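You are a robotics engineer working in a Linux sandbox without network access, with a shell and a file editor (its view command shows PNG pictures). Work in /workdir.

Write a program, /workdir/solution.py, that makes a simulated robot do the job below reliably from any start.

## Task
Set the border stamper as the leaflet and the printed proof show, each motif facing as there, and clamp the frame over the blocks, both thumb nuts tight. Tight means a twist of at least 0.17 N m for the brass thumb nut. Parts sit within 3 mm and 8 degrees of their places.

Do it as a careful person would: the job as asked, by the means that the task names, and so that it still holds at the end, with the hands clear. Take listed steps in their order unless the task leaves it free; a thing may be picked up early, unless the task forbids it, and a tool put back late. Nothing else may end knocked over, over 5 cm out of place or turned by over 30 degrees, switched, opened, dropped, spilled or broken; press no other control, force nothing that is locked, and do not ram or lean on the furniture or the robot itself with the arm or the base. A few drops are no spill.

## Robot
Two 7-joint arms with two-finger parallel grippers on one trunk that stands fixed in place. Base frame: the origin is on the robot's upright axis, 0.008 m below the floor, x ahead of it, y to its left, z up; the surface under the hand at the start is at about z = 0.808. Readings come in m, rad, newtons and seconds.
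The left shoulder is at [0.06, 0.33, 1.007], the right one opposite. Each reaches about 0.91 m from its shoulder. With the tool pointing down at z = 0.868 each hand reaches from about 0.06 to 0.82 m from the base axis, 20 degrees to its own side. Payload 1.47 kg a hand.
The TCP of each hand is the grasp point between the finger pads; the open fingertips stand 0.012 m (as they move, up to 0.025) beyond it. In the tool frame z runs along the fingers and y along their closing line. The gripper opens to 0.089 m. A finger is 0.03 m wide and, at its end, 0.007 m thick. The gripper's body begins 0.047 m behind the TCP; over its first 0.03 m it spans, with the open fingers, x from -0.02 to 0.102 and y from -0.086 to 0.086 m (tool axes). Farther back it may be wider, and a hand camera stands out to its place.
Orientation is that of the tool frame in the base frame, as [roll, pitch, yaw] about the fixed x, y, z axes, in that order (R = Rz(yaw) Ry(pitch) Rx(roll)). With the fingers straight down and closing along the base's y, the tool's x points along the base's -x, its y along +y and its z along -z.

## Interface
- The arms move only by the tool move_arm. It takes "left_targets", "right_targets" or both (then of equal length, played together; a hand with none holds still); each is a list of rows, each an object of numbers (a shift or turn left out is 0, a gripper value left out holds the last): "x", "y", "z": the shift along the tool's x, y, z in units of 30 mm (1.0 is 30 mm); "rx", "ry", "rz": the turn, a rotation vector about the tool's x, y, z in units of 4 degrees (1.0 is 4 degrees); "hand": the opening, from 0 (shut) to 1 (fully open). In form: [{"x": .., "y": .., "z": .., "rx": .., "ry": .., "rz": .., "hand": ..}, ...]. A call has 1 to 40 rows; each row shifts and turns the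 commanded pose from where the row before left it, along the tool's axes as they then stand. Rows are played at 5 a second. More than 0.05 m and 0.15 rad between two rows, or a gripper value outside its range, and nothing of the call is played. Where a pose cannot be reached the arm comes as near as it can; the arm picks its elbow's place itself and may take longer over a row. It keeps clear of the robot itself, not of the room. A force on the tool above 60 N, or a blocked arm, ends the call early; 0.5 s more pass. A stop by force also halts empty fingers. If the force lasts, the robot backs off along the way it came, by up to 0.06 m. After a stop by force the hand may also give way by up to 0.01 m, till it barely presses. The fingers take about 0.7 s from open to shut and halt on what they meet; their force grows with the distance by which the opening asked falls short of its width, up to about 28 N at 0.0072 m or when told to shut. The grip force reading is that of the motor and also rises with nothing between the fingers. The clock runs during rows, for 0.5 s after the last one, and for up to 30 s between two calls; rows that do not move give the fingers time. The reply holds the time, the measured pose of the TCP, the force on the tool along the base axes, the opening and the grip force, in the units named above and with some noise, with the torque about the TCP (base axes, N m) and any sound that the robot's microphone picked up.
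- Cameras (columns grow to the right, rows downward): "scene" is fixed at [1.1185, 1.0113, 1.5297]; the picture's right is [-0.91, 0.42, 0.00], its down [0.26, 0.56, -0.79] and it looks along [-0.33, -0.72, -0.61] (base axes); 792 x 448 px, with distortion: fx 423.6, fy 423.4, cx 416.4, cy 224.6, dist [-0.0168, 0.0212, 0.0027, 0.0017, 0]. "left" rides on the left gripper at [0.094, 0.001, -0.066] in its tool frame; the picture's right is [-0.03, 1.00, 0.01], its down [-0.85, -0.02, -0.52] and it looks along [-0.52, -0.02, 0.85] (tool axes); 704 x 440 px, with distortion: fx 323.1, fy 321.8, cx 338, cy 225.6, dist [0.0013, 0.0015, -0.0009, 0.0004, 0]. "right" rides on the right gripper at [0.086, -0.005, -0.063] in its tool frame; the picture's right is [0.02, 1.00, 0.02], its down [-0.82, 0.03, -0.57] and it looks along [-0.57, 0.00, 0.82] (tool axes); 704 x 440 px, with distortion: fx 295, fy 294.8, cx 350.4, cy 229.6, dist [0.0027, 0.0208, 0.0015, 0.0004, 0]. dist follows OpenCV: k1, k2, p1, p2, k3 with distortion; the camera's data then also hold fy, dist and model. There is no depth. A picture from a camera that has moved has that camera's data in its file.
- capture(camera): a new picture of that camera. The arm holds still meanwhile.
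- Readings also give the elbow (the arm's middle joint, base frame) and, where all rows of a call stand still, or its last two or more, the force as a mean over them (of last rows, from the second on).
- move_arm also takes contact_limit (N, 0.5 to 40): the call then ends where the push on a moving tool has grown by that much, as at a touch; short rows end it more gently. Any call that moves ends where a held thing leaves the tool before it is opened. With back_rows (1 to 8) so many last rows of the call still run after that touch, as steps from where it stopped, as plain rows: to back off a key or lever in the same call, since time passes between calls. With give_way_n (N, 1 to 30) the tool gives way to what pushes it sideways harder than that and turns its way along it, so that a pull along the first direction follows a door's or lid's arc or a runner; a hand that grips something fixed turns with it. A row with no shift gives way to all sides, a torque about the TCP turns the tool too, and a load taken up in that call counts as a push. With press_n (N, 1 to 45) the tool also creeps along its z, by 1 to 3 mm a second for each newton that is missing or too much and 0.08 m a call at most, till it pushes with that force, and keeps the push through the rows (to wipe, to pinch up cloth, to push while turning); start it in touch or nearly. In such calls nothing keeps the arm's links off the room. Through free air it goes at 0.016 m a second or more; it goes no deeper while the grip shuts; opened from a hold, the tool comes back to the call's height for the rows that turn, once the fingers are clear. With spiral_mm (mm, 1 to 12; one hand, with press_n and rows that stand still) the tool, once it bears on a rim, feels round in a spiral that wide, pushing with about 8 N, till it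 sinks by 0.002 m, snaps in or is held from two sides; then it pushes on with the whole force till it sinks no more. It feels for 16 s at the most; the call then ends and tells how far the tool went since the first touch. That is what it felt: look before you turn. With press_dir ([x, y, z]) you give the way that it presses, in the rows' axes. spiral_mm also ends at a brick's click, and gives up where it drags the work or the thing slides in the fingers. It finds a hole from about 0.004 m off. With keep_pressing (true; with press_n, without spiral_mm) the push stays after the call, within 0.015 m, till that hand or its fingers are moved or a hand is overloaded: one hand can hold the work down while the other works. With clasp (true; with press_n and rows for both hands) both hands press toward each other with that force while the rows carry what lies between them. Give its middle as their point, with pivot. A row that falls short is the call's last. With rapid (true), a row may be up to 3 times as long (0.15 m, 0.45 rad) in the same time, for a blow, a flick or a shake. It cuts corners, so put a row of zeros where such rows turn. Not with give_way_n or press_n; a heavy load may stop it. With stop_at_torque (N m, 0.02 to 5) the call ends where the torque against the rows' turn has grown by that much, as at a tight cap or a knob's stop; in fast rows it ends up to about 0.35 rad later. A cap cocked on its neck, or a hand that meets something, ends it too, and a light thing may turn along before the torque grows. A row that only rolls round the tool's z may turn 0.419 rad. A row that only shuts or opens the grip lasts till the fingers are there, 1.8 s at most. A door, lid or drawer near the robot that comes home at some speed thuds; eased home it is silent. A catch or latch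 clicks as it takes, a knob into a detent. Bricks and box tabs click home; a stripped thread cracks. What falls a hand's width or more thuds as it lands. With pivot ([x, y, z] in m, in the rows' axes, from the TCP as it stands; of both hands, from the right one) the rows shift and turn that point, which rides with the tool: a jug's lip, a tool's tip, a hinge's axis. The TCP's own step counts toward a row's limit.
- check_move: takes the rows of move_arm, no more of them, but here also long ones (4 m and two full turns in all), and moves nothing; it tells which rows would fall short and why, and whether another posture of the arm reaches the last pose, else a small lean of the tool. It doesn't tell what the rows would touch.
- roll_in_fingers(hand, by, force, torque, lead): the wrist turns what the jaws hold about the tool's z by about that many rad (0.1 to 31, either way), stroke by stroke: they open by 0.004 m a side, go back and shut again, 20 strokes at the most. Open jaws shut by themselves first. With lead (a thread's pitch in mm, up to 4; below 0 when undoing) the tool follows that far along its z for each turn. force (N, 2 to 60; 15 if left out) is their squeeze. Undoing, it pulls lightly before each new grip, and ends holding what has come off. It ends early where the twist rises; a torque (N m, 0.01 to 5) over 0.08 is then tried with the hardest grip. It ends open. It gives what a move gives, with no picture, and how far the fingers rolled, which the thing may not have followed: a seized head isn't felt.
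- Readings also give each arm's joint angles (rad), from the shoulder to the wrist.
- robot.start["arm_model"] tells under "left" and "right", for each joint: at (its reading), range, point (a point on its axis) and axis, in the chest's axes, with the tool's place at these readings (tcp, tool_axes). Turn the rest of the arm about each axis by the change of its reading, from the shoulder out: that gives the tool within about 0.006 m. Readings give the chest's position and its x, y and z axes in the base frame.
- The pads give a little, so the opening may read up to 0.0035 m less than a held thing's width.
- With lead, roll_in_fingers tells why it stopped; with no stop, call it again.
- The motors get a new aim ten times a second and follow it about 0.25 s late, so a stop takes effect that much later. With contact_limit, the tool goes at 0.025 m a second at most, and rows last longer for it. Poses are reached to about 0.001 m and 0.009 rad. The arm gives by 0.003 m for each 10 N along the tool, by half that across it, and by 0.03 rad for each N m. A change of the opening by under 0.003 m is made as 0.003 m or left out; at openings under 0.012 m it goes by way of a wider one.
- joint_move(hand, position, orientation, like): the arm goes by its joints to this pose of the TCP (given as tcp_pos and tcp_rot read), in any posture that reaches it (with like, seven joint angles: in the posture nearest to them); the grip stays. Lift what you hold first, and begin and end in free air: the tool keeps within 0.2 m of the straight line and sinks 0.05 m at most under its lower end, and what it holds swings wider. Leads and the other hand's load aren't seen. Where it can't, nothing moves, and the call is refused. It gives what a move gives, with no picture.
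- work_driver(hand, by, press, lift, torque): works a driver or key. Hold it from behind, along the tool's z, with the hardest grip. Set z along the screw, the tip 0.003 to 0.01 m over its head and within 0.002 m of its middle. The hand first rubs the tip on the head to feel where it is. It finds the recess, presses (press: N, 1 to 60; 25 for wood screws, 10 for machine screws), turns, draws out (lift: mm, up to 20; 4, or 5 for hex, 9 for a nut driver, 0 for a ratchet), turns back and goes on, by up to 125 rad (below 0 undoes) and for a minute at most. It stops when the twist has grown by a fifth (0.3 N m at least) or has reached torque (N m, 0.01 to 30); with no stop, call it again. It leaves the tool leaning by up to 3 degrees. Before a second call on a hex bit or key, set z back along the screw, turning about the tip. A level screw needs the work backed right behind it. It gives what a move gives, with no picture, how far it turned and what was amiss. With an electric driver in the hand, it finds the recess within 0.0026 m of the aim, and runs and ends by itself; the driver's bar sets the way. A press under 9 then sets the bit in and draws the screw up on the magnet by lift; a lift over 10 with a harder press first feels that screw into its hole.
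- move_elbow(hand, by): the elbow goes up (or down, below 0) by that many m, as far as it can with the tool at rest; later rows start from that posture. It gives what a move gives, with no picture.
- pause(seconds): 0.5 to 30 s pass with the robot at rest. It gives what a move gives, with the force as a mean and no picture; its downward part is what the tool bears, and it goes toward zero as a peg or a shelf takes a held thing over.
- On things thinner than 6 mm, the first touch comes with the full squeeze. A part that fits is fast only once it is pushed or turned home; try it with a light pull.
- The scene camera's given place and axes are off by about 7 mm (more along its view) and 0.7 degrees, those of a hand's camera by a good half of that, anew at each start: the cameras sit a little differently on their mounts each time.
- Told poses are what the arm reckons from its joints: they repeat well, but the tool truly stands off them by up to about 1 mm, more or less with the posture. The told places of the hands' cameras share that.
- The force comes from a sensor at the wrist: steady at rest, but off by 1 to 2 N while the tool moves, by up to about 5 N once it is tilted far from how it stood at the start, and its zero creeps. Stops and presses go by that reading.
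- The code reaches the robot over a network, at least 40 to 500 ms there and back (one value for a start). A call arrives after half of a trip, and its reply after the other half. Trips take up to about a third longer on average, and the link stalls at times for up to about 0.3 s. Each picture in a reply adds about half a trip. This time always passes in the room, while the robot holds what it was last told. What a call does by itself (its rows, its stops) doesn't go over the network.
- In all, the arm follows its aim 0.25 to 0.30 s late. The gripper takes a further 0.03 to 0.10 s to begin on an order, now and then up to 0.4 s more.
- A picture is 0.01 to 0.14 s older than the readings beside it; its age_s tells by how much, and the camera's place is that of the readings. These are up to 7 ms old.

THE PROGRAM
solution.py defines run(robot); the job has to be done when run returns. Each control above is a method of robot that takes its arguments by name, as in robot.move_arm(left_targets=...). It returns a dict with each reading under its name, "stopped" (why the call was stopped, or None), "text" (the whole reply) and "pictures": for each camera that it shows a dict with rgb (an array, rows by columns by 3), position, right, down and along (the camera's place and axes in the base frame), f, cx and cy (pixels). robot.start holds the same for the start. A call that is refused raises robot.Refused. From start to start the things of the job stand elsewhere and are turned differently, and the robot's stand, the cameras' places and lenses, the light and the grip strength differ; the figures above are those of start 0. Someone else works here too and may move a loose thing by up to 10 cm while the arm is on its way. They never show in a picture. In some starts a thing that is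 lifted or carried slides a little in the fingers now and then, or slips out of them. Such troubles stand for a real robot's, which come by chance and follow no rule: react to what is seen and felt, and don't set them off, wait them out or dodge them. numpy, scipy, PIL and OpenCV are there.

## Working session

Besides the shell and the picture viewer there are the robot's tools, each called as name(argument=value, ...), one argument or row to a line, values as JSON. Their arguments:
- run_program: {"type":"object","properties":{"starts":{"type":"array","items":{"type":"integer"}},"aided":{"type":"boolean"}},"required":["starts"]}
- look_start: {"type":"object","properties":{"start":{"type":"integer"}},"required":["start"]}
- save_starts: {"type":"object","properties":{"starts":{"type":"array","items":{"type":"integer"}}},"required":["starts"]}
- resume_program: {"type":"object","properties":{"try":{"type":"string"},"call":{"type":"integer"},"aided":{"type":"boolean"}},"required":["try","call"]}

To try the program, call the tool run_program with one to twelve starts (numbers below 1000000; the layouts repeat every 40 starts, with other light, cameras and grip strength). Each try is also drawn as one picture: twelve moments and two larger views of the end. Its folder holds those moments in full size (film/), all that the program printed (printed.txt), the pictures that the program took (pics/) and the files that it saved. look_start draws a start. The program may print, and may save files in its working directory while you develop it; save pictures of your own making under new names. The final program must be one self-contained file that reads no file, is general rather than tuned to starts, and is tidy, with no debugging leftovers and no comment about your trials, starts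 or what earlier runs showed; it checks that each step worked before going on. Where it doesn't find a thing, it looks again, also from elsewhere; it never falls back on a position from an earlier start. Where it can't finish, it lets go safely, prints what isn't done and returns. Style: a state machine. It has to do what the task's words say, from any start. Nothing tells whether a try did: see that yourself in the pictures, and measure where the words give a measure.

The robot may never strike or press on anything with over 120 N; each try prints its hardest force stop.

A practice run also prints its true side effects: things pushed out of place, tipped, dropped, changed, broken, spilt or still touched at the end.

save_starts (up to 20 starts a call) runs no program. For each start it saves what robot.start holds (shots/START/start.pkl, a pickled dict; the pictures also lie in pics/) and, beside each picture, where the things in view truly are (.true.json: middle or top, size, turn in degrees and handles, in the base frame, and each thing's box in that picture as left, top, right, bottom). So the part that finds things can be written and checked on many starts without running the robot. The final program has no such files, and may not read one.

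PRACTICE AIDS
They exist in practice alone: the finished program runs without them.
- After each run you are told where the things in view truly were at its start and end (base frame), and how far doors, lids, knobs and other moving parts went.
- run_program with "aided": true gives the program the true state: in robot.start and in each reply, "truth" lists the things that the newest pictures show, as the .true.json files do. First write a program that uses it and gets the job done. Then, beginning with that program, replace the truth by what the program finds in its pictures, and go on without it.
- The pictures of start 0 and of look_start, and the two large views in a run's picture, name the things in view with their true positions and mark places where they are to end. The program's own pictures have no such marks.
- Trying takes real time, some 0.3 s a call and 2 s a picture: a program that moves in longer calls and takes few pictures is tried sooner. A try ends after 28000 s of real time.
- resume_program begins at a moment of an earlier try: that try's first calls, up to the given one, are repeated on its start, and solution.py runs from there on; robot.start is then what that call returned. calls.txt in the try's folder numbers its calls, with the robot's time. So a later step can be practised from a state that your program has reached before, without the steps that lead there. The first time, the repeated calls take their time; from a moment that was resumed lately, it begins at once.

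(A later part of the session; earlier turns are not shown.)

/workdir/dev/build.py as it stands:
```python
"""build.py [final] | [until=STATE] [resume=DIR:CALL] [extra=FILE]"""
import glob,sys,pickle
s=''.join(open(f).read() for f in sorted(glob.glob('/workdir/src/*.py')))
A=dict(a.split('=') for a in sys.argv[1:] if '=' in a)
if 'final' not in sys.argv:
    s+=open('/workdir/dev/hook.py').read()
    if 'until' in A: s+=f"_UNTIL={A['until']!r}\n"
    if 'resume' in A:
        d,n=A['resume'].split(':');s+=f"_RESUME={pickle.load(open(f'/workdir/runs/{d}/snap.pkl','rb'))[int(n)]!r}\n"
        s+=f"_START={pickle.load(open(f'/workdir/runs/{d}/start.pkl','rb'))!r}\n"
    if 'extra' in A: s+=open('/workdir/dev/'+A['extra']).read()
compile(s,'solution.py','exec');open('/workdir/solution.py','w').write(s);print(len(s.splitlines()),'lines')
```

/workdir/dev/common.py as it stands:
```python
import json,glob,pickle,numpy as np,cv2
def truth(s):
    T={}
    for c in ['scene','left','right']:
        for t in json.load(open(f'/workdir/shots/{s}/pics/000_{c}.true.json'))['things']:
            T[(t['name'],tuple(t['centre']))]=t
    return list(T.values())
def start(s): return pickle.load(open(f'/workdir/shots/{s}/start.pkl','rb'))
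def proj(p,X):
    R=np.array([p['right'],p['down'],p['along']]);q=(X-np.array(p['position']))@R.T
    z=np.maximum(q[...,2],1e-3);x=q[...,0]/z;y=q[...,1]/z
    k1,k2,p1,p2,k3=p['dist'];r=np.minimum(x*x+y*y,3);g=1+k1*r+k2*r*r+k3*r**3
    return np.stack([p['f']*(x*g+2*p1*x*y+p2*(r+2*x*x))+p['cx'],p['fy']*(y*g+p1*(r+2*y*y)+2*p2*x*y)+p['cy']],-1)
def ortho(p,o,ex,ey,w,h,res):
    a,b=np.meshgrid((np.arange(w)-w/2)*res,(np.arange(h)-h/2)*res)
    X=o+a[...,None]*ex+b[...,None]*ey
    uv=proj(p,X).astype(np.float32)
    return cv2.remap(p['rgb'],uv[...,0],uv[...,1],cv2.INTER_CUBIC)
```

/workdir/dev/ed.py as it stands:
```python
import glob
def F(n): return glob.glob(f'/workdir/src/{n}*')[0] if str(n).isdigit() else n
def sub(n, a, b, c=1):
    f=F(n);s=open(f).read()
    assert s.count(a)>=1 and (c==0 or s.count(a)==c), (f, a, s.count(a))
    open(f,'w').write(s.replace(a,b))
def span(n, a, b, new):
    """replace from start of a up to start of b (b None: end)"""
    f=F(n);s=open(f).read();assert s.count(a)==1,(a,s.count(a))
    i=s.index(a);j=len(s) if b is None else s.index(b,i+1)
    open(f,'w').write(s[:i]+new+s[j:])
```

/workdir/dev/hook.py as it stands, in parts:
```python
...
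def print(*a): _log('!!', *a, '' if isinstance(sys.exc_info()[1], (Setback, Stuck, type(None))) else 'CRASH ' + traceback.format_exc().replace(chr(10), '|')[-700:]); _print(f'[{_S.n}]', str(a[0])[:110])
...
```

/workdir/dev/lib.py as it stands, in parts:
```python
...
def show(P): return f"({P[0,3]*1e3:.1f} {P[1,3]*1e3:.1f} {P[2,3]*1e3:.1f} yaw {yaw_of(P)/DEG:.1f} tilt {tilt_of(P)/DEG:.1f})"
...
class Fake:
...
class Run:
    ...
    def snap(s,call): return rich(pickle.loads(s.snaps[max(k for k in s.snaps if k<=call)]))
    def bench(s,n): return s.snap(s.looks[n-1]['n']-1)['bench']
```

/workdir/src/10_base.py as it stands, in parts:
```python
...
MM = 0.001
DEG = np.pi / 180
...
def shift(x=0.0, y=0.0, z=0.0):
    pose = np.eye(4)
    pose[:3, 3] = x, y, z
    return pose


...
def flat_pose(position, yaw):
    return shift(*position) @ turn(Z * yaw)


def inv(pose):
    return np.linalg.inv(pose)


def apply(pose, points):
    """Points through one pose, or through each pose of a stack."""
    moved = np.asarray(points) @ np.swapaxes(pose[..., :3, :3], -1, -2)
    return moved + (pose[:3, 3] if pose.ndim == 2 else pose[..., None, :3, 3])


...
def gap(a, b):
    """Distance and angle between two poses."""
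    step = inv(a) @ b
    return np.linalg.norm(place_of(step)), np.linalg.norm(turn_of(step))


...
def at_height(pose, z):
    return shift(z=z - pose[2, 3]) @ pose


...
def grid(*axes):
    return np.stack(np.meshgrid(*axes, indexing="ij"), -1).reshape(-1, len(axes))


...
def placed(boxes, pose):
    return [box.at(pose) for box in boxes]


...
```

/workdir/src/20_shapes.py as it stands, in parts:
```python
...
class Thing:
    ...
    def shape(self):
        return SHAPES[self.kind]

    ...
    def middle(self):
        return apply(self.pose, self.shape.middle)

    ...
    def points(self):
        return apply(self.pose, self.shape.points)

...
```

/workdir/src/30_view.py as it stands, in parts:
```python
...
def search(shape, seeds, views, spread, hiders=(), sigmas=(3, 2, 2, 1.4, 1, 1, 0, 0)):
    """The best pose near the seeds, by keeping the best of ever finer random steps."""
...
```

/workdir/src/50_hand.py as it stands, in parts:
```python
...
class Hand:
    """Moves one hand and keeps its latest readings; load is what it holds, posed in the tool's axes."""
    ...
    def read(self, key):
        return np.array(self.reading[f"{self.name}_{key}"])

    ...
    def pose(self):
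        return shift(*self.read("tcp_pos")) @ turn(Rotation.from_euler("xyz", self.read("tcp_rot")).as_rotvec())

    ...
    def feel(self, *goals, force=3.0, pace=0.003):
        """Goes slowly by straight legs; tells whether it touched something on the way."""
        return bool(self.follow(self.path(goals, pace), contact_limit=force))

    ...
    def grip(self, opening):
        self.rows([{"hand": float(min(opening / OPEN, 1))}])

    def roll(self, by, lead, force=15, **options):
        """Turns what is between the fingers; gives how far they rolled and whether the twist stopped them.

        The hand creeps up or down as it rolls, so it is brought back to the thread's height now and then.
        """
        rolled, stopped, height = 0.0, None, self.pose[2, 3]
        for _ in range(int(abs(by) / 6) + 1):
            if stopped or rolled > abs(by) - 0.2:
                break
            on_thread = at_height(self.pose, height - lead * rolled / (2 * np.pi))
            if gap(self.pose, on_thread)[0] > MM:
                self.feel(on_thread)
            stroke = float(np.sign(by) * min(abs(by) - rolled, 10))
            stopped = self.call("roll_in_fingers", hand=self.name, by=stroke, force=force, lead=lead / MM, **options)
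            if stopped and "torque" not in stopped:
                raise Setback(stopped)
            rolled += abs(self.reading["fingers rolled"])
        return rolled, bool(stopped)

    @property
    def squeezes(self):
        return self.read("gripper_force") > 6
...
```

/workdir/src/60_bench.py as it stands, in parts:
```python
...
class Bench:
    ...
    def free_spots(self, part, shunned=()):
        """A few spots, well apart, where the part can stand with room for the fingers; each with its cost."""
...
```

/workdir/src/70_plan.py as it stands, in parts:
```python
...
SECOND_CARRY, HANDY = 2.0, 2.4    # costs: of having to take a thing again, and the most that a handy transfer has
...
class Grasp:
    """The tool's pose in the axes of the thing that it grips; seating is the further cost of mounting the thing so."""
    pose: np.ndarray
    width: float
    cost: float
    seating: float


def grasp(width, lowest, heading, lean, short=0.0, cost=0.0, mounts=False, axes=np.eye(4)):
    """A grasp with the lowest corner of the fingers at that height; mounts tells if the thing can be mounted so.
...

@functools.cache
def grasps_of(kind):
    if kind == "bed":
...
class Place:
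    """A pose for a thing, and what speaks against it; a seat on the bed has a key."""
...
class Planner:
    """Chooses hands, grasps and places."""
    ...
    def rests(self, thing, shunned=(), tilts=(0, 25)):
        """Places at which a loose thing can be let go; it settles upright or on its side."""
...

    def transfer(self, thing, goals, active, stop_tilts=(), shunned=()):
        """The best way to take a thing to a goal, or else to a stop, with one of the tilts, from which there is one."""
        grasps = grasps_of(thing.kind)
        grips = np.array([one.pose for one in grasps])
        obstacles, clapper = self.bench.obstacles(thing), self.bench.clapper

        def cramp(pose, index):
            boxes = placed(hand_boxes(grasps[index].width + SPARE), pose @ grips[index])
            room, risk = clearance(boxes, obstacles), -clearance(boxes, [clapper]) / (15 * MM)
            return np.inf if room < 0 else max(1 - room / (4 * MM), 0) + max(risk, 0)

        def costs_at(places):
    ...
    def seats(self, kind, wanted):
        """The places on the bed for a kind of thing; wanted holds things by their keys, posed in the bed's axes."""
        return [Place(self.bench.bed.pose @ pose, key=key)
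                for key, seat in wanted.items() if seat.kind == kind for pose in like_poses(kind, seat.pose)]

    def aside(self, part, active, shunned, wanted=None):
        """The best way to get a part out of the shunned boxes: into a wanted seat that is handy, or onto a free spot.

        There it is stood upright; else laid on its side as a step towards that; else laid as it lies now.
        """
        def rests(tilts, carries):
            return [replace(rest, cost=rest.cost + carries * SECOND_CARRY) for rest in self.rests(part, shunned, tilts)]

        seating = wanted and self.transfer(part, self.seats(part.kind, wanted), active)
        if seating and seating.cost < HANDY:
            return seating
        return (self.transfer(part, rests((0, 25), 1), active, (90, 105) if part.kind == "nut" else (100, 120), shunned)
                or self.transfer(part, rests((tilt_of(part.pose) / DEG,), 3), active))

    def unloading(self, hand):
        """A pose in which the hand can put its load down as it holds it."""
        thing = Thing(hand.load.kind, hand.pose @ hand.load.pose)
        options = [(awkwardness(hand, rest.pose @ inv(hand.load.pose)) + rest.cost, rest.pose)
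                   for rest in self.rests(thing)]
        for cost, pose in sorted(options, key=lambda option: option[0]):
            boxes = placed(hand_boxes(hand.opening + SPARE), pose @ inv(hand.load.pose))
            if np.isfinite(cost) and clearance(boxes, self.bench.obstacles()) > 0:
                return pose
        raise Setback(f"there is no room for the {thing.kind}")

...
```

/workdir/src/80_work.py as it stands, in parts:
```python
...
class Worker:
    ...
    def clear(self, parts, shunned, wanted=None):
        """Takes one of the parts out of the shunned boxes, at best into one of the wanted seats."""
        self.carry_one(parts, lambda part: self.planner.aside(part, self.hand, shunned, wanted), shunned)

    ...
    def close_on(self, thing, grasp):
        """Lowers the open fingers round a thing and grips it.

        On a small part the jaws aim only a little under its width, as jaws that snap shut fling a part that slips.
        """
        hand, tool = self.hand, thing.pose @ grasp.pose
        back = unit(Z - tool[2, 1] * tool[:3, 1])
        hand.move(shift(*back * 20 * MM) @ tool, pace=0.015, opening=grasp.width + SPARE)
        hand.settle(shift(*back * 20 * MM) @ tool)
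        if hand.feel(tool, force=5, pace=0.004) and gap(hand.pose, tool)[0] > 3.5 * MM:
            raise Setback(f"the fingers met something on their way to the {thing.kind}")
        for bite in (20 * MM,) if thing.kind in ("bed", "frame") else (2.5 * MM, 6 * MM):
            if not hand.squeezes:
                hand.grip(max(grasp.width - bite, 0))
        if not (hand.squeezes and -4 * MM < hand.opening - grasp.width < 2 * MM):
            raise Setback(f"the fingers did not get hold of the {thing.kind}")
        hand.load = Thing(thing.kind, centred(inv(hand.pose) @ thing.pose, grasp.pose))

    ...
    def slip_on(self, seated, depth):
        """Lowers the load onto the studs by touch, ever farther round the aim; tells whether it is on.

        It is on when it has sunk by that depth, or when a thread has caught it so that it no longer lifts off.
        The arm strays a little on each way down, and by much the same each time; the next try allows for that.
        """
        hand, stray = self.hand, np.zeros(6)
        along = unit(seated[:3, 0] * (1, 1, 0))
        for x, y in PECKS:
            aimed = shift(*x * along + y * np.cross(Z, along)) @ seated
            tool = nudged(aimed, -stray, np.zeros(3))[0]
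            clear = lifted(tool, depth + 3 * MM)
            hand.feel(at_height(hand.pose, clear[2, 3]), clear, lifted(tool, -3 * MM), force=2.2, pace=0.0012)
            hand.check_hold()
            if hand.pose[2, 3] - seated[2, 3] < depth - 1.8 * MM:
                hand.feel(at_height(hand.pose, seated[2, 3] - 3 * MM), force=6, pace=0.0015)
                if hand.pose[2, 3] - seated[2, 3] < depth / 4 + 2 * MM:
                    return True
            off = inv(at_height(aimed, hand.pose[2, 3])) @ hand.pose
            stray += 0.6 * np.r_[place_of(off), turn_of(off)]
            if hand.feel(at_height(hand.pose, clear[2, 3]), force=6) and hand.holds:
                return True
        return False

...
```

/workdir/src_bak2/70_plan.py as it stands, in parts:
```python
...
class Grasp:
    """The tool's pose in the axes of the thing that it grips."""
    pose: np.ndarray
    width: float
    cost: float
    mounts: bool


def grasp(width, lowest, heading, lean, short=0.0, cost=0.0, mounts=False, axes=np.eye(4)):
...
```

```bash
cd /workdir && dev/lg 050_start60 345 430 190 | grep -av "elbow"; echo; dev/lg 050_start61 300 360 190 | grep -av "elbow"; echo;  dev/lg 050_start66 365 420 150 | grep -av "elbow"
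```

```text
[345 p61] bed True (348.4 -19.5 6.6 y-3.7 t0.5) 0.77 err[1.3 2.3 0.8] y0.2 t0
[345 p61] sits True frame (-0.4 -0.2 -0.3 y-0.1 t3.1) 0.73 err[ 0.6 2.6 -0.4] y0.1 t0
[345 p61] PUT_NUT cpu 185
[350 p62] confirm right nut (253.2 -95.3 8.0 y-113.8 t0.0) 0.86 err[ 0.2 -0.3 -0. ] y-7.9 t0
[352 p62] feel False [0.2 0.8 0.4] 0.07 [-0.5 0.1 -0.3]
[353 p62] held nut 25.6 18.0 (0.5 -0.0 34.5 y-150.0 t179.9)
[357 p63] load (0.2 0.2 34.5 y-150.0 t179.9) err[ 0.4 -1.2 -0.5] y-8.8 t1
[357 p63] bed True (350.5 -17.4 5.8 y-3.7 t0.5) 0.71 err[ 1.4 -0.6 0. ] y0.2 t0
[358 p63] feel True [0.3 0.1 5.8] -0.03 [-0.1 -0.2 -0.3]
[359 p63] feel False [0.8 1.5 5. ] -0.00 [-0.5 0.7 5.2]
[359 p63] FIT True right nut tool off [ 2. -0.4 -2. ] lean 1 head -180
[361 p63] TIGHTEN_NUT cpu 190
[364 p63] feel False [ 0.1 0. -0.4] 0.24 [-0.4 -0.1 -0.4]
[366 p63] !! TIGHTEN_NUT: the fingers did not get hold of the nut 
[366 p63] RECOVER cpu 190
[378 p66] bed True (350.0 -18.1 6.0 y-3.6 t0.0) 0.74 err[1.3 0.3 0.2] y0.3 t0
[387 p69] bed True (350.0 -17.1 5.8 y-3.5 t0.2) 0.73 err[ 2. -0.4 0.1] y0.4 t0
[387 p69] sits False nut (-5.0 3.0 -7.2 y-9.7 t13.4) 0.20 err[-27.5 -91.3 25. ] y-9.3 t46
[396 p72] bed True (349.8 -18.2 6.4 y-3.7 t0.3) 0.70 err[1.3 0.5 0.6] y0.2 t0
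[396 p72] sits False nut (1.6 1.4 -6.5 y5.7 t11.5) 0.14 err[ 44.2 -182.4 27.9] y8.9 t0
[405 p75] parts nut(110.7 -42.8 7.0 y5.1 t46.6)0.80 nut(403.8 -185.6 0.0 y-152.4 t0.0)0.88
[405 p75] COUNT_PARTS cpu 265
[405 p75] PUT_NUT cpu 265
[408 p76] confirm right nut (404.8 -183.1 0.0 y-152.4 t0.0) 0.81 err[ 0.4 0.2 -1. ] y4.5 t0
[411 p76] feel False [ 0.2 0.2 -0.6] -0.42 [-0.2 0.2 -0.2]
[412 p76] held nut 25.9 16.9 (-0.1 -0.0 32.7 y-120.0 t179.8)
[416 p77] load (-0.8 -0.1 32.7 y-120.0 t179.8) err[-0.3 -1.6 -1.4] y5.1 t1
[416 p77] bed True (350.8 -17.3 6.1 y-3.6 t0.3) 0.72 err[ 1.3 -0.9 0.3] y0.2 t0
[417 p77] feel True [0.2 0.1 5.5] 0.17 [-0.3 0. 0.4]
[418 p77] feel False [1.2 0.7 5.5] -0.06 [0.5 0.3 4.9]
[418 p77] FIT True right nut tool off [ 1.6 0.4 -2.5] lean 1 head 180
[420 p77] TIGHTEN_NUT cpu 271
[424 p77] feel False [ 0.5 0.1 -0.1] 0.25 [-0.5 0.1 -0.3]
[426 p77] !! TIGHTEN_NUT: the fingers did not get hold of the nut 
[426 p77] RECOVER cpu 272

[304 p56] bed True (353.7 -41.3 7.2 y-12.0 t0.3) 0.72 err[-1.9 2.3 -1. ] y-0.5 t0
[304 p56] sits True frame (-1.2 -0.3 1.3 y-0.2 t0.4) 0.67 err[-2.8 1.5 0.3] y-0.7 t0
[304 p56] PUT_NUT cpu 195
[307 p57] confirm left nut (338.0 -114.8 8.0 y118.8 t0.0) 0.78 err[-3.2 1.2 -2.4] y1.3 t0
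[310 p57] feel False [0.1 0.3 0.1] 0.08 [0.4 0. 0.6]
[311 p57] held nut 25.9 16.5 (-0.1 -0.0 33.5 y0.0 t179.6)
[315 p58] load (-1.4 -0.0 33.5 y-0.0 t179.6) err[-3.2 -1.3 -2.4] y0.6 t1
[315 p58] bed True (353.5 -39.3 8.7 y-11.9 t0.3) 0.66 err[-0.3 1.1 0.5] y-0.4 t0
[316 p58] feel True [ 0.4 -0.3 5.6] -0.11 [0.2 0.3 0.7]
[317 p58] feel True [0.1 0. 5.6] 0.00 [0.3 0.2 0.9]
[317 p58] FIT True left nut tool off [ 0.3 0.5 -2.6] lean 0 head -180
[319 p58] TIGHTEN_NUT cpu 200
[322 p58] feel False [ 0.2 0.1 -1. ] 0.02 [0.3 0.2 0. ]
[324 p58] !! TIGHTEN_NUT: the fingers did not get hold of the nut 
[324 p58] RECOVER cpu 200
[336 p61] bed True (353.4 -41.9 6.0 y-11.7 t0.0) 0.69 err[-2.1 3. -2.2] y-0.3 t0
[345 p64] bed True (353.9 -40.4 6.1 y-11.8 t0.2) 0.71 err[-1.4 1.6 -2.1] y-0.3 t0
[345 p64] sits False nut (2.6 0.5 1.0 y1.5 t7.4) 0.19 err[-61.6 32.4 29.1] y-6.8 t90
[354 p67] bed True (353.7 -40.8 5.9 y-11.8 t0.0) 0.69 err[-1.4 2.1 -2.3] y-0.3 t0
[354 p67] sits False nut (-8.6 -3.1 -2.4 y-6.4 t0.3) 0.16 err[-134.5 -173.2 23.1] y12.3 t0

[365 p71] confirm right nut (463.7 -200.2 0.0 y139.7 t0.0) 0.89 err[-0.4 0. -0.5] y-3.7 t0
[367 p71] feel False [ 0.3 0.2 -0.5] -0.05 [ 0.5 -0.1 -0.4]
[368 p71] held nut 25.8 16.6 (-0.0 -0.0 32.5 y-90.0 t179.9)
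[372 p72] load (-0.2 0.2 32.5 y-90.0 t179.9) err[-0.9 -0.2 -0.1] y-4.1 t0
[372 p72] bed True (315.0 -37.0 5.2 y-11.9 t0.0) 0.75 err[-1.2 0.1 -0.1] y-0.3 t0
[373 p72] feel True [-0.2 0. 3.6] -0.14 [ 1. 0. -2.4]
[374 p72] feel True [0. 0. 3.6] -0.00 [ 0.5 -0.4 -0.4]
[374 p72] FIT True right nut tool off [-0.2 -0.1 -0.6] lean 0 head -180
[376 p72] TIGHTEN_NUT cpu 203
[379 p72] feel False [-0.5 0.5 0. ] -0.22 [ 0.6 -0.1 -0.4]
[380 p72] held nut 25.5 16.5 (-0.8 -0.0 33.8 y0.0 t180.0)
[381 p72] press [1.172, 0.8694]
[382 p72] roll None 10.001 z 0.8684 
[383 p72] roll None 10.001 z 0.8668 
[384 p72] roll None 10.001 z 0.8653 
[385 p72] roll the twist at the wrist rose to the torque asked for 4.328 z 0.8669 est position: [-0.0002, 0.0, 1.007]|chest axes: [[1.0, 0.0, 0.0001],
[386 p72] roll the jaws are shut, and hold nothing 0.0 z 0.8701 2439, -0.2689, 1.2331]|chest position: [-0.0001, 0.0, 1.007]|chest axes: [[1.0, 0.0, 0
[386 p72] !! TIGHTEN_NUT: the jaws are shut, and hold nothing 
[386 p72] RECOVER cpu 204
[398 p75] bed True (314.8 -39.5 6.0 y-14.4 t0.0) 0.71 err[0.3 1.2 0.7] y0.2 t0
[407 p78] bed True (315.4 -38.9 5.1 y-14.3 t0.1) 0.73 err[ 0.3 0.3 -0.2] y0.3 t0
[407 p78] sits True nut (-0.0 1.0 -6.0 y-3.7 t3.8) 0.84 err[-0.5 -0.1 -0.7] y-7.4 t0
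[416 p81] bed True (315.5 -39.6 4.5 y-14.4 t0.0) 0.63 err[-0.2 0.8 -0.7] y0.3 t0
[416 p81] sits False nut (-8.3 -3.2 -0.1 y-5.5 t1.1) 0.18 err[-12.7 -97.7 26.9] y5.7 t0
```

```bash
cd /workdir && sed -n '80,100p;109,117p' src/20_shapes.py; cat > dev/t.py <<'EOF'
import glob,re,numpy as np
for f in sorted(glob.glob('/workdir/runs/0[45]*/log.txt')):
    L=open(f,errors='ignore').read().split('\n')
    for i,l in enumerate(L):
        if 'FIT True' in l and ' nut ' in l:
            j=max(k for k in range(i) if '  load ' in L[k])
            g=lambda s:np.array(re.search(r'err\[([^\]]*)\]',s).group(1).split(),float)
            try: le,be=g(L[j]),g(L[j+1])
            except: continue
            fe=[x.split('feel')[1] for x in L[j:i] if 'feel' in x]
            zs=[x[1]+re.search(r'\[([^\]]*)\]',x).group(1).split()[2]+'/'+x.split('[')[2].strip('] ').split()[2] for x in fe]
            nxt=next((x for x in L[i+1:] if 'held nut' in x or '!!' in x),'')
            rolls=[]
            for x in L[i+1:]:
                if '  roll' in x: rolls.append(float(re.search(r'([\d.]+) z ',x).group(1)))
                if ' sits ' in x or '!!' in x: break
            print(f.split('/')[3][:3]+'_'+f.split('start')[1][:2].strip('/'),l.split()[5][0],'ez%.1f'%le[2],'exy%.1f'%np.hypot(*(be-le)[:2]),len(zs),*zs[-3:],'ok' if 'held' in nxt else 'LOST','%.0f'%sum(rolls))
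EOF
timeout 60 python dev/t.py | paste - - | column -t -s$'\t'
```

```text
BED_LENGTH, BED_WIDTH, BED_TOP = 350 * MM, 56 * MM, 15 * MM
POCKETS, POCKET_FLOOR = np.arange(-4, 5) * 30 * MM, 10.5 * MM
STUDS, STUD, STUD_TOP = (-158 * MM, 158 * MM), 6 * MM, 35 * MM
HEEL = -170 * MM    # where the bed stands when its other end is raised
FLANGE, FLANGE_TOP, BODY, BODY_TOP, BLOCK_TOP = 26 * MM, 5 * MM, 20 * MM, 20.5 * MM, 23 * MM
FRAME_LENGTH, FRAME_WIDTH, FRAME_TOP, WINDOW = 346 * MM, 42 * MM, 8 * MM, (265 * MM, 23 * MM)
NUT, COLLAR_TOP, NUT_TOP = 25 * MM, 5 * MM, 14.5 * MM
BOARD_TOP, REST_TOP = 8 * MM, 16 * MM
PROOF_LENGTH, PROOF_WIDTH = 350 * MM, 105 * MM
CUP_TOP = 95 * MM
TABLE_HEIGHT = 0.8    # roughly; the bed tells the true one


def motif_outlines():
    t = np.linspace(0, 2 * np.pi, 72, endpoint=False)
    heart = np.c_[16 * np.sin(t) ** 3, 13 * np.cos(t) - 5 * np.cos(2 * t) - 2 * np.cos(3 * t) - np.cos(4 * t) + 2.5]
    off = (t + np.pi / 4) % (np.pi / 2) - np.pi / 4
    petals = 5.3 * np.cos(off) + np.sqrt(3.9 ** 2 - (5.3 * np.sin(off)) ** 2)
    half_leaf = np.array([(8.8, 0.1), (0.4, 5), (-1.9, 5.7), (-3.9, 4.7), (-4.8, 2.8), (-4.3, 1), (-9, 1)])
    return {"heart": heart * (0.54, 0.57) * MM,


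def nut_shape():
    shape = Shape("nut", 2 * MM, 9 * MM).prism(circle(7 * MM), 0, COLLAR_TOP)
    return shape.prism(circle(NUT / 2), COLLAR_TOP, NUT_TOP).rim(circle(3.5 * MM), NUT_TOP).rim(circle(3.5 * MM), 0)


def bed_shape():
    shape = Shape("bed", 6 * MM, BED_TOP).walls(rectangle(BED_LENGTH, BED_WIDTH), 2 * MM, BED_TOP)bash: column: command not found
```

```bash
cd /workdir; timeout 60 python dev/t.py | grep -v "^04[0-4]" | paste - - -d'|'
```

```text
045_11 l ez0.7 exy3.0 7 T10.6/0.6 T5.5/-0.1 T5.5/0.2 ok 34|045_11 l ez0.7 exy2.0 2 T2.6/0.2 F2.6/3.5 ok 34
045_2 l ez-0.4 exy1.5 2 T2./0.1 F2./3.1 ok 34|045_2 r ez-0.6 exy1.8 3 T9.2/2.3 T4.3/0.1 F4.3/5.6 ok 34
045_21 l ez0.5 exy0.3 2 T4.3/-0.2 T4.3/0.3 ok 34|045_21 l ez0.6 exy0.5 2 T3.8/0. T3.8/0.5 ok 34
045_22 l ez0.5 exy0.5 2 T3.2/-1. T3.2/-0.3 ok 36|045_22 l ez-0.1 exy1.2 2 T4.3/-0.1 F4.2/5. ok 34
045_23 r ez-0.5 exy0.2 2 T2.8/0.5 F2.7/3.3 ok 34|045_23 r ez-0.5 exy1.1 3 T7./-0.4 T2.8/0.3 F2.8/4.8 ok 34
045_26 r ez0.5 exy0.5 2 T2.6/0.1 F2.5/3.3 ok 34|045_26 r ez0.8 exy0.2 4 T9.2/0.1 T5./-0.1 T5./0.3 ok 34
045_27 r ez0.6 exy1.0 3 T7.6/-1.4 T3.7/-2.5 T3.7/-0.7 ok 34|045_27 r ez1.7 exy1.8 7 T9.6/-0.4 T4.5/-0.3 T4.5/0. ok 34
045_5 l ez-0.0 exy0.6 2 T3.2/0.6 F3.2/4.1 ok 34|045_5 l ez-0.0 exy0.9 7 T8.8/0.2 T3.8/-2.5 T3.7/-0.1 ok 34
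047_11 l ez1.9 exy2.8 10 T10./0.1 T5./0.3 T5./0.2 ok 20|047_11 l ez1.1 exy0.2 2 T2.8/0.6 F2.8/3.4 ok 34
047_44 l ez0.3 exy0.7 2 T3./-0.8 F3./5. ok 34|047_44 l ez0.6 exy0.6 3 T6.7/0.1 T2.9/-1.8 T2.9/0.3 ok 34
047_48 r ez-0.1 exy1.2 5 T8.8/0.2 T3.9/0.2 F3.8/4.9 ok 34|047_48 r ez-0.4 exy1.2 3 T8.2/-0.6 T4./0.8 T4./0.6 ok 34
047_53 r ez-1.0 exy0.8 2 T2.9/0.2 F2.9/3. ok 34|047_53 r ez-1.3 exy1.4 3 T8.4/0.2 T4./0.5 T4./0.8 ok 34
047_54 l ez0.0 exy2.2 5 T9.2/0.5 T4.4/-1.7 T4.4/0.2 ok 34|047_54 l ez-0.3 exy1.0 2 T2.4/0.3 F2.3/3.9 ok 34
047_55 r ez-0.1 exy1.0 2 T4.1/-1.9 T4.1/0.2 ok 34|047_55 r ez-0.4 exy1.7 3 T7.9/0. T2.9/0.3 F2.8/4.7 ok 34
047_64 r ez1.1 exy2.7 2 T4.1/-2.3 F4./3.9 ok 34|047_64 l ez1.0 exy0.7 2 T3.2/-0.4 T3.2/0.2 ok 34
047_65 l ez0.4 exy0.6 2 T5.2/-0.1 T5.1/0.3 ok 34|047_65 l ez-0.1 exy0.5 3 T7.2/0. T4.6/-0.6 T3./-0.1 ok 34
048_40 r ez-0.8 exy0.9 6 T8.6/0.8 T3.5/0.7 F3.5/5. ok 34|048_40 r ez-0.8 exy1.1 14 T8.8/1. T4./-0.2 T4./1.1 ok 34
048_42 l ez0.4 exy1.1 2 T3.7/-0.7 T3.7/-0.4 ok 34|048_42 r ez0.4 exy1.9 7 T8.2/0.2 T3.1/-0.5 F3.1/2.6 ok 29
048_45 l ez-1.1 exy0.9 3 T7.6/0.6 T2.7/-0.1 F2.7/3.2 ok 34|048_45 l ez-0.6 exy1.4 2 T2.6/-0.4 F1.4/2.7 ok 35
048_47 l ez-1.4 exy0.6 3 T8.1/0.3 T3.8/-3.4 F3.6/3. ok 34|048_47 l ez-1.5 exy1.7 8 T7.8/0.2 T2.5/-3.1 F3.2/1. ok 35
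048_49 r ez-1.3 exy1.6 3 T6.6/1.1 T2.2/0.7 F2.1/4. ok 34|048_49 r ez-0.2 exy0.8 2 T0.8/-1.5 F0.8/0.4 ok 34
048_50 l ez0.2 exy0.6 3 T6.4/-1.4 T2.3/-0.9 F2.3/2.2 ok 0|048_50 r ez-0.0 exy1.0 2 T3.9/-1.1 T3.9/-0.4 ok 34
048_52 l ez-0.8 exy0.4 4 T8.3/0.3 T3.3/0.7 F3.3/5. ok 34|048_52 l ez-1.1 exy0.8 2 T3.1/0.3 T3.1/0.8 ok 34
048_58 r ez-0.4 exy0.4 2 T6.2/-0.4 T2.8/0. ok 36|048_58 r ez-0.3 exy2.3 6 T8.7/0.3 T3.8/-2.5 T3.8/-0.1 ok 34
049_41 l ez0.2 exy1.3 2 T5.4/0.6 T5.4/0.8 ok 34|049_43 r ez-0.2 exy1.5 2 T3.4/0.8 F3.3/4.7 ok 34
049_43 r ez-0.8 exy1.9 2 T5.5/0.4 F1.8/3.7 ok 34|049_46 r ez-0.3 exy1.7 2 T4.3/0.6 F4.2/5.2 ok 34
049_46 r ez-0.4 exy0.6 4 F-0.4/0. T2.7/0.5 F2.7/5.4 ok 34|049_50 l ez-0.2 exy1.1 10 F0.2/-1.3 T6.2/-1.1 T2.4/-0.5 ok 34
049_50 r ez-0.0 exy1.6 4 F-0.3/-1.3 T4.5/-0.6 T4.5/-0.3 ok 34|049_51 l ez0.1 exy0.8 4 F0.5/-0.3 T3.4/0.4 T3.4/0.6 ok 34
049_51 l ez0.0 exy1.7 2 T5.2/-1.6 T5.2/0.5 ok 34|049_56 r ez0.2 exy0.4 2 T3.7/0.8 T3.7/1. ok 34
049_56 r ez0.5 exy0.1 6 F0./0.4 T4.1/1.4 T4.1/0.9 ok 34|049_57 l ez-0.4 exy0.6 2 T3.4/-0.6 F3.3/3.8 ok 34
049_57 l ez-0.3 exy1.1 2 T3./-0.6 F3./3.5 ok 34|050_42 l ez-0.2 exy0.3 8 F0.7/-1.4 T3.1/0. F3./2.7 ok 34
050_42 r ez-1.4 exy2.4 2 T1.8/-3.1 F2.3/0.1 ok 34|050_59 r ez-1.9 exy1.4 2 T0.9/0.4 F0.9/1.8 ok 34
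050_59 r ez-1.3 exy1.7 2 T5./-0.1 T5./0.1 ok 35|050_60 r ez-0.5 exy1.2 2 T5.8/-0.3 F5./5.2 LOST 0
050_60 r ez-1.4 exy1.7 2 T5.5/0.4 F5.5/4.9 LOST 0|050_60 r ez-1.1 exy1.0 2 T1.7/-0.4 F1.7/1.4 ok 34
050_61 l ez-2.4 exy3.8 2 T5.6/0.7 T5.6/0.9 LOST 0|050_61 l ez-2.7 exy2.8 36 F-0.2/-0.1 T2.9/0.6 F2.9/3.5 ok 34
050_62 l ez0.4 exy1.1 2 T2.7/0.7 F2.6/3.9 ok 34|050_62 l ez-0.0 exy1.0 2 T2.3/1.2 F2.2/4.7 ok 35
050_63 r ez-1.4 exy1.1 4 F0.9/0. T2.7/0.6 F2.7/3.4 ok 34|050_63 r ez-0.3 exy0.1 2 T5.9/0.1 T2.2/0.6 ok 34
050_66 r ez-0.1 exy0.4 2 T3.6/-2.4 T3.6/-0.4 ok 34|050_66 r ez0.7 exy0.3 4 F0.2/-0.9 T3.7/-1.5 T3.7/0.3 ok 34
050_67 r ez-1.8 exy2.3 20 F-0.7/-0.4 T5.3/-0.4 T1.6/0.2 ok 34|050_67 r ez-1.0 exy0.9 2 T5.8/0.3 T5.3/-0.2 ok 34
```

```bash
cd /workdir && cat > dev/t.py <<'EOF'
import glob,re,numpy as np
for f in sorted(glob.glob('/workdir/runs/0[45]*/log.txt')):
    if f.split('/')[3]<'048': continue
    L=open(f,errors='ignore').read().split('\n')
    for i,l in enumerate(L):
        if '  press ' in l and '  roll' in L[i+1]:
            zs=np.array(eval(l[l.rindex('['):]));out=[];r=0;k=i+1
            while '  roll' in L[k] or 'feel' in L[k]:
                if 'feel' in L[k]: out.append('f')
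                else:
                    m=re.search(r'([\d.]+) z ([\d.]+)',L[k]);r+=float(m.group(1));z=float(m.group(2))
                    z0=zs[np.argmin(abs(zs-z))]
                    out.append('%.1f'%((z-z0)*1e3+r/6.283)+('T' if 'torque' in L[k][:90] else 'X' if 'nothing' in L[k][:90] else ''))
                k+=1
            print(f.split('/')[3][1:3]+'_'+f.split('start')[1][:2],*out)
EOF
timeout 60 python dev/t.py | paste - - -d'|'
```

```text
48_40 -0.6 -0.7 -0.5 -1.5T -1.2T|48_40 0.1 -0.4 -0.1 1.3T 1.4T
48_42 -0.0 0.2 0.2 -0.3T -0.2T|48_42 1.4 f 0.7 6.4X 6.4X 6.4X 6.4X 6.4X 6.4X
48_42 0.3T 0.3T|48_45 0.5 1.6 f 0.2 0.2T 0.2T
48_45 -0.5 -0.2 0.2 0.4T 0.5T|48_47 0.3 0.6 0.3 -0.5T -0.5T
48_47 0.4 0.1 0.2 0.3T 0.2T|48_49 1.4 f 1.0 1.4 f 0.5T 0.6T
48_49 0.4 1.3 f 0.6 0.8T 0.8T|48_50 -0.2X -0.2X -0.2X -0.2X -0.2X -0.2X
48_50 0.3 0.9 1.3 f -0.4T -0.4T|48_50 0.5 0.1 0.6 0.4T 0.5T
48_52 1.9 f -0.2 -1.1 f -0.2T -0.0T|48_52 0.9 1.8 f 0.5 0.7T 0.7T
48_58 -0.2 -0.1 0.1 2.7T 2.9T|48_58 0.5 0.5 -0.4 -0.5T -0.6T
49_41 0.3 1.3 f -0.5 -0.5T -0.4T|49_43 1.1 f 1.3 f 0.1 0.5T 0.5T
49_43 0.1 1.1 f 0.9 0.7T 0.8T|49_46 -0.6 -0.4 -1.1 f -0.7T -0.7T
49_46 0.2 0.6 0.5 0.7T 0.8T|49_50 0.1 0.6 -0.0 -0.5T -0.5T
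49_50 1.0 0.6 0.9 1.1T 1.1T|49_51 -0.0 0.2 0.3 0.0T 0.0T
49_51 0.5 -0.0 1.0 1.5T 1.5T|49_56 -0.7 -0.9 -1.2 f -0.4T -0.4T
49_56 -0.6 -1.4 f -0.7 -0.6T -0.6T|49_57 0.6 0.8 0.6 0.7T 0.8T
49_57 0.1 -0.5 -0.4 -0.3T -0.4T|50_42 -0.3 0.5 1.1 f -0.5T -0.4T
50_42 1.5 f -0.0 0.5 0.8T 0.7T|50_59 0.1 0.7 -0.1 -0.1T -0.1T
50_59 0.2 0.1 -0.5 1.4T 1.3T|50_60 0.8 2.1 f 0.9 1.2T 1.3T
50_61 0.9 1.9 f 0.7 1.4T 1.4T|50_62 1.1 f -0.6 -0.2 0.0T 0.0T
50_62 1.5 f -0.7 -0.6 0.1T 0.2T|50_63 0.9 -0.0 -0.2 0.3T 0.4T
50_63 -0.0 -0.4 -0.5 -0.2T -0.1T|50_66 0.6 0.6 0.7 3.0T 6.2X
50_66 0.0T 0.0T|50_66 -0.2 -0.0 0.2 0.4T 0.4T
50_67 0.7 0.7 0.6 1.0T 1.1T|50_67 -0.1 0.1 0.1 0.5T 0.6T
```

```bash
cd /workdir/dev && cat > t.py <<'EOF'
from ed import *
sub(80, "< depth / 4 + 2 * MM:", "< 0.4 * depth - MM:")
sub(80, '''            if hand.feel(at_height(hand.pose, clear[2, 3]), force=6) and hand.holds:
''', '''            if all(hand.feel(at_height(hand.pose, clear[2, 3]), force=4) for _ in range(2)) and hand.holds:
''')
sub(50, '''            on_thread = at_height(self.pose, height - lead * rolled / (2 * np.pi))
            if gap(self.pose, on_thread)[0] > MM:
                self.feel(on_thread)
''', '')
sub(50, '''            rolled += abs(self.reading["fingers rolled"])
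''', '''            rolled += abs(self.reading["fingers rolled"])
            on_thread = at_height(self.pose, height - lead * rolled / (2 * np.pi))
            if gap(self.pose, on_thread)[0] > MM:
                self.feel(on_thread)
''')
EOF
timeout 60 python t.py; sed -n '/def roll/,/return rolled/p' ../src/50_hand.py; sed -n '/^FAINT_FIT/,$p' ../src/20_shapes.py; sed -n '/^class Shape/,/def line/p' ../src/20_shapes.py
```

```text
    def roll(self, by, lead, force=15, **options):
        """Turns what is between the fingers; gives how far they rolled and whether the twist stopped them.

        The hand creeps up or down as it rolls, so it is brought back to the thread's height now and then.
        """
        rolled, stopped, height = 0.0, None, self.pose[2, 3]
        for _ in range(int(abs(by) / 6) + 1):
            if stopped or rolled > abs(by) - 0.2:
                break
            stroke = float(np.sign(by) * min(abs(by) - rolled, 10))
            stopped = self.call("roll_in_fingers", hand=self.name, by=stroke, force=force, lead=lead / MM, **options)
            if stopped and "torque" not in stopped:
                raise Setback(stopped)
            rolled += abs(self.reading["fingers rolled"])
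            on_thread = at_height(self.pose, height - lead * rolled / (2 * np.pi))
            if gap(self.pose, on_thread)[0] > MM:
                self.feel(on_thread)
        return rolled, bool(stopped)
FAINT_FIT, LEAST_FIT, GOOD_FIT = 0.33, 0.46, 0.6
UPRIGHT = 7 * DEG


def like_poses(kind, pose):
    """The poses in which a thing of that kind looks the same."""
    return [pose @ turn(Z * 2 * np.pi * k / SYMMETRY[kind]) for k in range(SYMMETRY[kind])]


@dataclass(eq=False)
class Thing:
    kind: str
    pose: np.ndarray
    fit: float = 1.0

    @property
    def shape(self):
        return SHAPES[self.kind]

    @property
    def middle(self):
        return apply(self.pose, self.shape.middle)

    @property
    def points(self):
        return apply(self.pose, self.shape.points)

    @property
    def boxes(self):
        return placed(self.shape.boxes, self.pose)


class Stamper:
    """The bed and the parts that are mounted on it, as one shape."""
    kind, middle = "bed", SHAPES["bed"].middle

    def __init__(self, parts):
        self.things = [Thing("bed", np.eye(4)), *parts]
        self.boxes = [box for thing in self.things for box in thing.boxes]
        self.points = np.concatenate([thing.points for thing in self.things])
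        self.ways = np.concatenate([thing.shape.ways @ thing.pose[:3, :3].T for thing in self.things])

    def shown(self, rays):
        shares = np.split(rays, np.cumsum([len(thing.points) for thing in self.things]), -2)
        seen = np.concatenate([thing.shape.shown(own @ thing.pose[:3, :3])
                               for thing, own in zip(self.things, shares)], -1)
        eye = self.points[0] + rays.reshape(-1, 3)[0]
        return seen & ~np.any([box.hides(self.points, eye) for box in self.boxes], 0)


class Shape:
    """The edges by which a thing is seen, and the solids that it is made of."""
    SIGHTS = unit(grid(*[np.arange(-6.0, 7)] * 3))

    def __init__(self, kind, spacing, middle=0.0):
        self.kind, self.spacing, self.middle = kind, spacing, Z * middle
        self.points, self.ways, self.bulges = np.zeros((3, 0, 3))
        self.solids, self.boxes = [], []

    def line(self, path, bulge=(0, 0, 0)):
```

```bash
cd /workdir/dev && cat > t.py <<'EOF'
from ed import *
sub(20, '''    @property
    def boxes(self):
        return placed(self.shape.boxes, self.pose)
''', '''    @property
    def foot(self):
        """The point under its middle, level with its lowest one."""
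        return np.r_[self.middle[:2], self.points[:, 2].min()]

    @property
    def boxes(self):
        return placed(self.shape.boxes, self.pose)
''')
sub(70, '''    """The tool's pose in the axes of the thing that it grips; seating is the further cost of mounting the thing so."""
    pose: np.ndarray
    width: float
    cost: float
    seating: float
''', '''    """The tool's pose in the axes of the thing that it grips."""
    pose: np.ndarray
    width: float
    cost: float
    seating: float    # the further cost of mounting the thing so
    give: float = 4 * MM    # how much narrower the thing may prove between the jaws
''')
sub(70, '''@functools.cache
def viewpoints''', '''def rough_grasps(part):
    """Grasps from all sides on a part as it lies. The jaws may turn it, the more so the wider it is between them."""
    for heading, lean in grid(np.arange(0, 360, 15), np.arange(0, 51, 10)) * DEG:
        axes = inv(part.pose) @ flat_pose(part.foot, heading)
        across = apply(inv(axes), part.shape.points)[:, 1]
        width = np.ptp(across)
        axes = axes @ shift(y=across.min() + width / 2)
        yield replace(grasp(width, 2 * MM, 0, lean, cost=60 * width, axes=axes), give=14 * MM)


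@functools.cache
def viewpoints''')
sub(70, '''    def transfer(self, thing, goals, active, stop_tilts=(), shunned=()):''', '''    def transfer(self, thing, goals, active, stop_tilts=(), shunned=(), more_grasps=()):''')
sub(70, '''        grasps = grasps_of(thing.kind)
''', '''        grasps = [*grasps_of(thing.kind), *more_grasps]
''')
span(70, '''        There it is stood upright; else laid on its side''', "    def unloading", '''        There it is stood upright; else laid on its side as a step towards that; else, taken anyhow, laid as it lies.
        """
        seating = wanted and self.transfer(part, self.seats(part.kind, wanted), active)
        if seating and seating.cost < HANDY:
            return seating
        upright = [replace(rest, cost=rest.cost + SECOND_CARRY) for rest in self.rests(part, shunned)]
        as_it_lies = [Place(flat_pose(spot, yaw) @ shift(*-part.foot) @ part.pose, cost + 3 * SECOND_CARRY)
                      for spot, cost in self.bench.free_spots(part, shunned) for yaw in np.arange(0, 360, 30) * DEG]
        return (self.transfer(part, upright, active, (90, 105) if part.kind == "nut" else (100, 120), shunned)
                or self.transfer(part, as_it_lies, active, more_grasps=rough_grasps(part)))

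''')
sub(80, '''        for bite in (20 * MM,) if thing.kind in ("bed", "frame") else (2.5 * MM, 6 * MM):
            if not hand.squeezes:
                hand.grip(max(grasp.width - bite, 0))
        if not (hand.squeezes and -4 * MM < hand.opening''', '''        bite = 20 * MM if thing.kind in ("bed", "frame") else 2.5 * MM
        for given in np.arange(0, grasp.give, 3.5 * MM):
            if not hand.squeezes:
                hand.grip(max(grasp.width - given - bite, 0))
        if not (hand.squeezes and -grasp.give < hand.opening''')
from lib import *
import common
for d,call in (('050_start60',591),('050_start61',537)):
    R=Run(d);S=R.snap(call-1);b=S['bench']
    st=start(int(d[-2:])%40) if 0 else start(0)
    hands=[Hand(Fake(st),h) for h in ('left','right')]
    P=Planner(b,hands)
    for p in b.loose:
        t0=time.time();t=P.aside(p,hands[0],[])
        print(S['state'],p.kind,show(p.pose),t and (t.hand.name,round(t.cost,1),t.grasp.width,t.grasp.give,show(p.pose@t.grasp.pose),show(t.place.pose)),time.time()-t0)
EOF
timeout 200 python t.py
```

```text
RECOVER nut (710.0 60.2 815.7 yaw -128.2 tilt 48.8) ('left', np.float64(9.6), np.float64(0.023792183753861162), 0.014, '(712.6 67.9 838.9 yaw -45.0 tilt 170.0)', '(556.5 -32.3 822.9 yaw -98.2 tilt 48.8)') 1.2596139907836914
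RECOVER nut (676.7 -9.0 809.0 yaw -137.8 tilt 89.0) ('left', np.float64(8.4), np.float64(0.01549731025716955), 0.014, '(680.2 -2.1 826.0 yaw -45.0 tilt 170.0)', '(593.6 87.2 814.8 yaw -47.8 tilt 89.0)') 1.035947322845459
```

```bash
cd /workdir && grep -a "PUT_NUT cpu" runs/050_start60/log.txt runs/050_start61/log.txt | cut -c1-60; timeout 60 python dev/build.py resume=050_start60:561
```

```text
runs/050_start60/log.txt:[345 p61 816s] PUT_NUT cpu 185
runs/050_start60/log.txt:[405 p75 960s] PUT_NUT cpu 265
runs/050_start60/log.txt:[465 p89 1110s] PUT_NUT cpu 347
runs/050_start60/log.txt:[486 p93 1188s] PUT_NUT cpu 369
runs/050_start60/log.txt:[507 p97 1232s] PUT_NUT cpu 382
runs/050_start60/log.txt:[561 p108 1488s] PUT_NUT cpu 419
runs/050_start60/log.txt:[591 p117 1561s] PUT_NUT cpu 500
runs/050_start60/log.txt:[639 p132 1714s] PUT_NUT cpu 626
runs/050_start60/log.txt:[669 p141 1804s] PUT_NUT cpu 708
runs/050_start60/log.txt:[699 p150 1894s] PUT_NUT cpu 788
runs/050_start61/log.txt:[304 p56 855s] PUT_NUT cpu 195
runs/050_start61/log.txt:[427 p91 1310s] PUT_NUT cpu 522
runs/050_start61/log.txt:[507 p99 1658s] PUT_NUT cpu 555
runs/050_start61/log.txt:[537 p108 1742s] PUT_NUT cpu 627
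runs/050_start61/log.txt:[567 p117 1848s] PUT_NUT cpu 707
runs/050_start61/log.txt:[600 p126 1959s] PUT_NUT cpu 741
runs/050_start61/log.txt:[634 p135 2052s] PUT_NUT cpu 769
2363 lines
```

resume_program(
  try="050_start60",
  call=561,
  aided=true,
)

```text
start 60: the program ran to its end; ended at 2166 s after 213 calls; force stops 0; side effects: none; picture: runs/051_start60/film.png
truly, at the start (base frame, m): stamper bed middle [0.817, 0.109, 0.827], turned -133.0 degrees; green leaf block middle [0.53, -0.268, 0.821], turned 72.0 degrees; blue flower block middle [0.473, -0.062, 0.828], turned 171.0 degrees; green leaf block middle [0.412, -0.141, 0.825], turned -72.0 degrees; yellow diamond block middle [0.43, -0.236, 0.821], turned -78.0 degrees; red heart block middle [0.44, -0.022, 0.821], turned -177.0 degrees; yellow diamond block middle [0.603, -0.012, 0.828], turned 39.0 degrees; green leaf block middle [0.488, 0.037, 0.821], turned 144.0 degrees; blue flower block middle [0.635, -0.091, 0.828], turned 101.0 degrees; green leaf block middle [0.566, -0.048, 0.828], turned 56.0 degrees; clamp frame middle [0.749, 0.152, 0.826], turned -37.0 degrees; brass thumb nut middle [0.406, -0.058, 0.817], turned 40.0 degrees; brass thumb nut middle [0.532, -0.128, 0.824], turned -41.0 degrees; block board middle [0.543, -0.094, 0.813], turned -133.0 degrees; filling cup middle [0.503, -0.393, 0.857], turned 89.0 degrees; wooden clapper middle [0.661, -0.363, 0.829], turned -40.0 degrees
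truly, at the end (base frame, m): stamper bed middle [0.82, 0.115, 0.827], turned -133.0 degrees; green leaf block middle [0.779, 0.071, 0.831], turned 47.0 degrees; blue flower block middle [0.882, 0.18, 0.831], turned -134.0 degrees; green leaf block middle [0.861, 0.159, 0.831], turned -133.0 degrees; yellow diamond block middle [0.841, 0.136, 0.831], turned -133.0 degrees; red heart block middle [0.82, 0.115, 0.831], turned -133.0 degrees; yellow diamond block middle [0.8, 0.093, 0.831], turned 47.0 degrees; green leaf block middle [0.902, 0.202, 0.831], turned 47.0 degrees; blue flower block middle [0.758, 0.05, 0.831], turned 137.0 degrees; green leaf block middle [0.737, 0.028, 0.831], turned -133.0 degrees; clamp frame middle [0.82, 0.115, 0.829], turned 47.0 degrees; brass thumb nut middle [0.711, 0.0, 0.841], turned 20.0 degrees; filling cup middle [0.503, -0.393, 0.857], turned 89.0 degrees; trigger middle [0.624, -0.476, 0.959], turned to -0.0 degrees (shut 0.0, open 17.0)
truly, parts that move: trigger turns from 0 (shut) to 17 (open) degrees: -0 at the start, -0 to -0 on the way, -0 at the end; filler flap turns from 0 (shut) to 125 (open) degrees: 0 at the start, 0 to 0 on the way, 0 at the end; spray button slides from 0 (shut) to 5 (open) mm: -0 at the start, -0 to -0 on the way, -0 at the end
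[213] The stamper is set and clamped.
```

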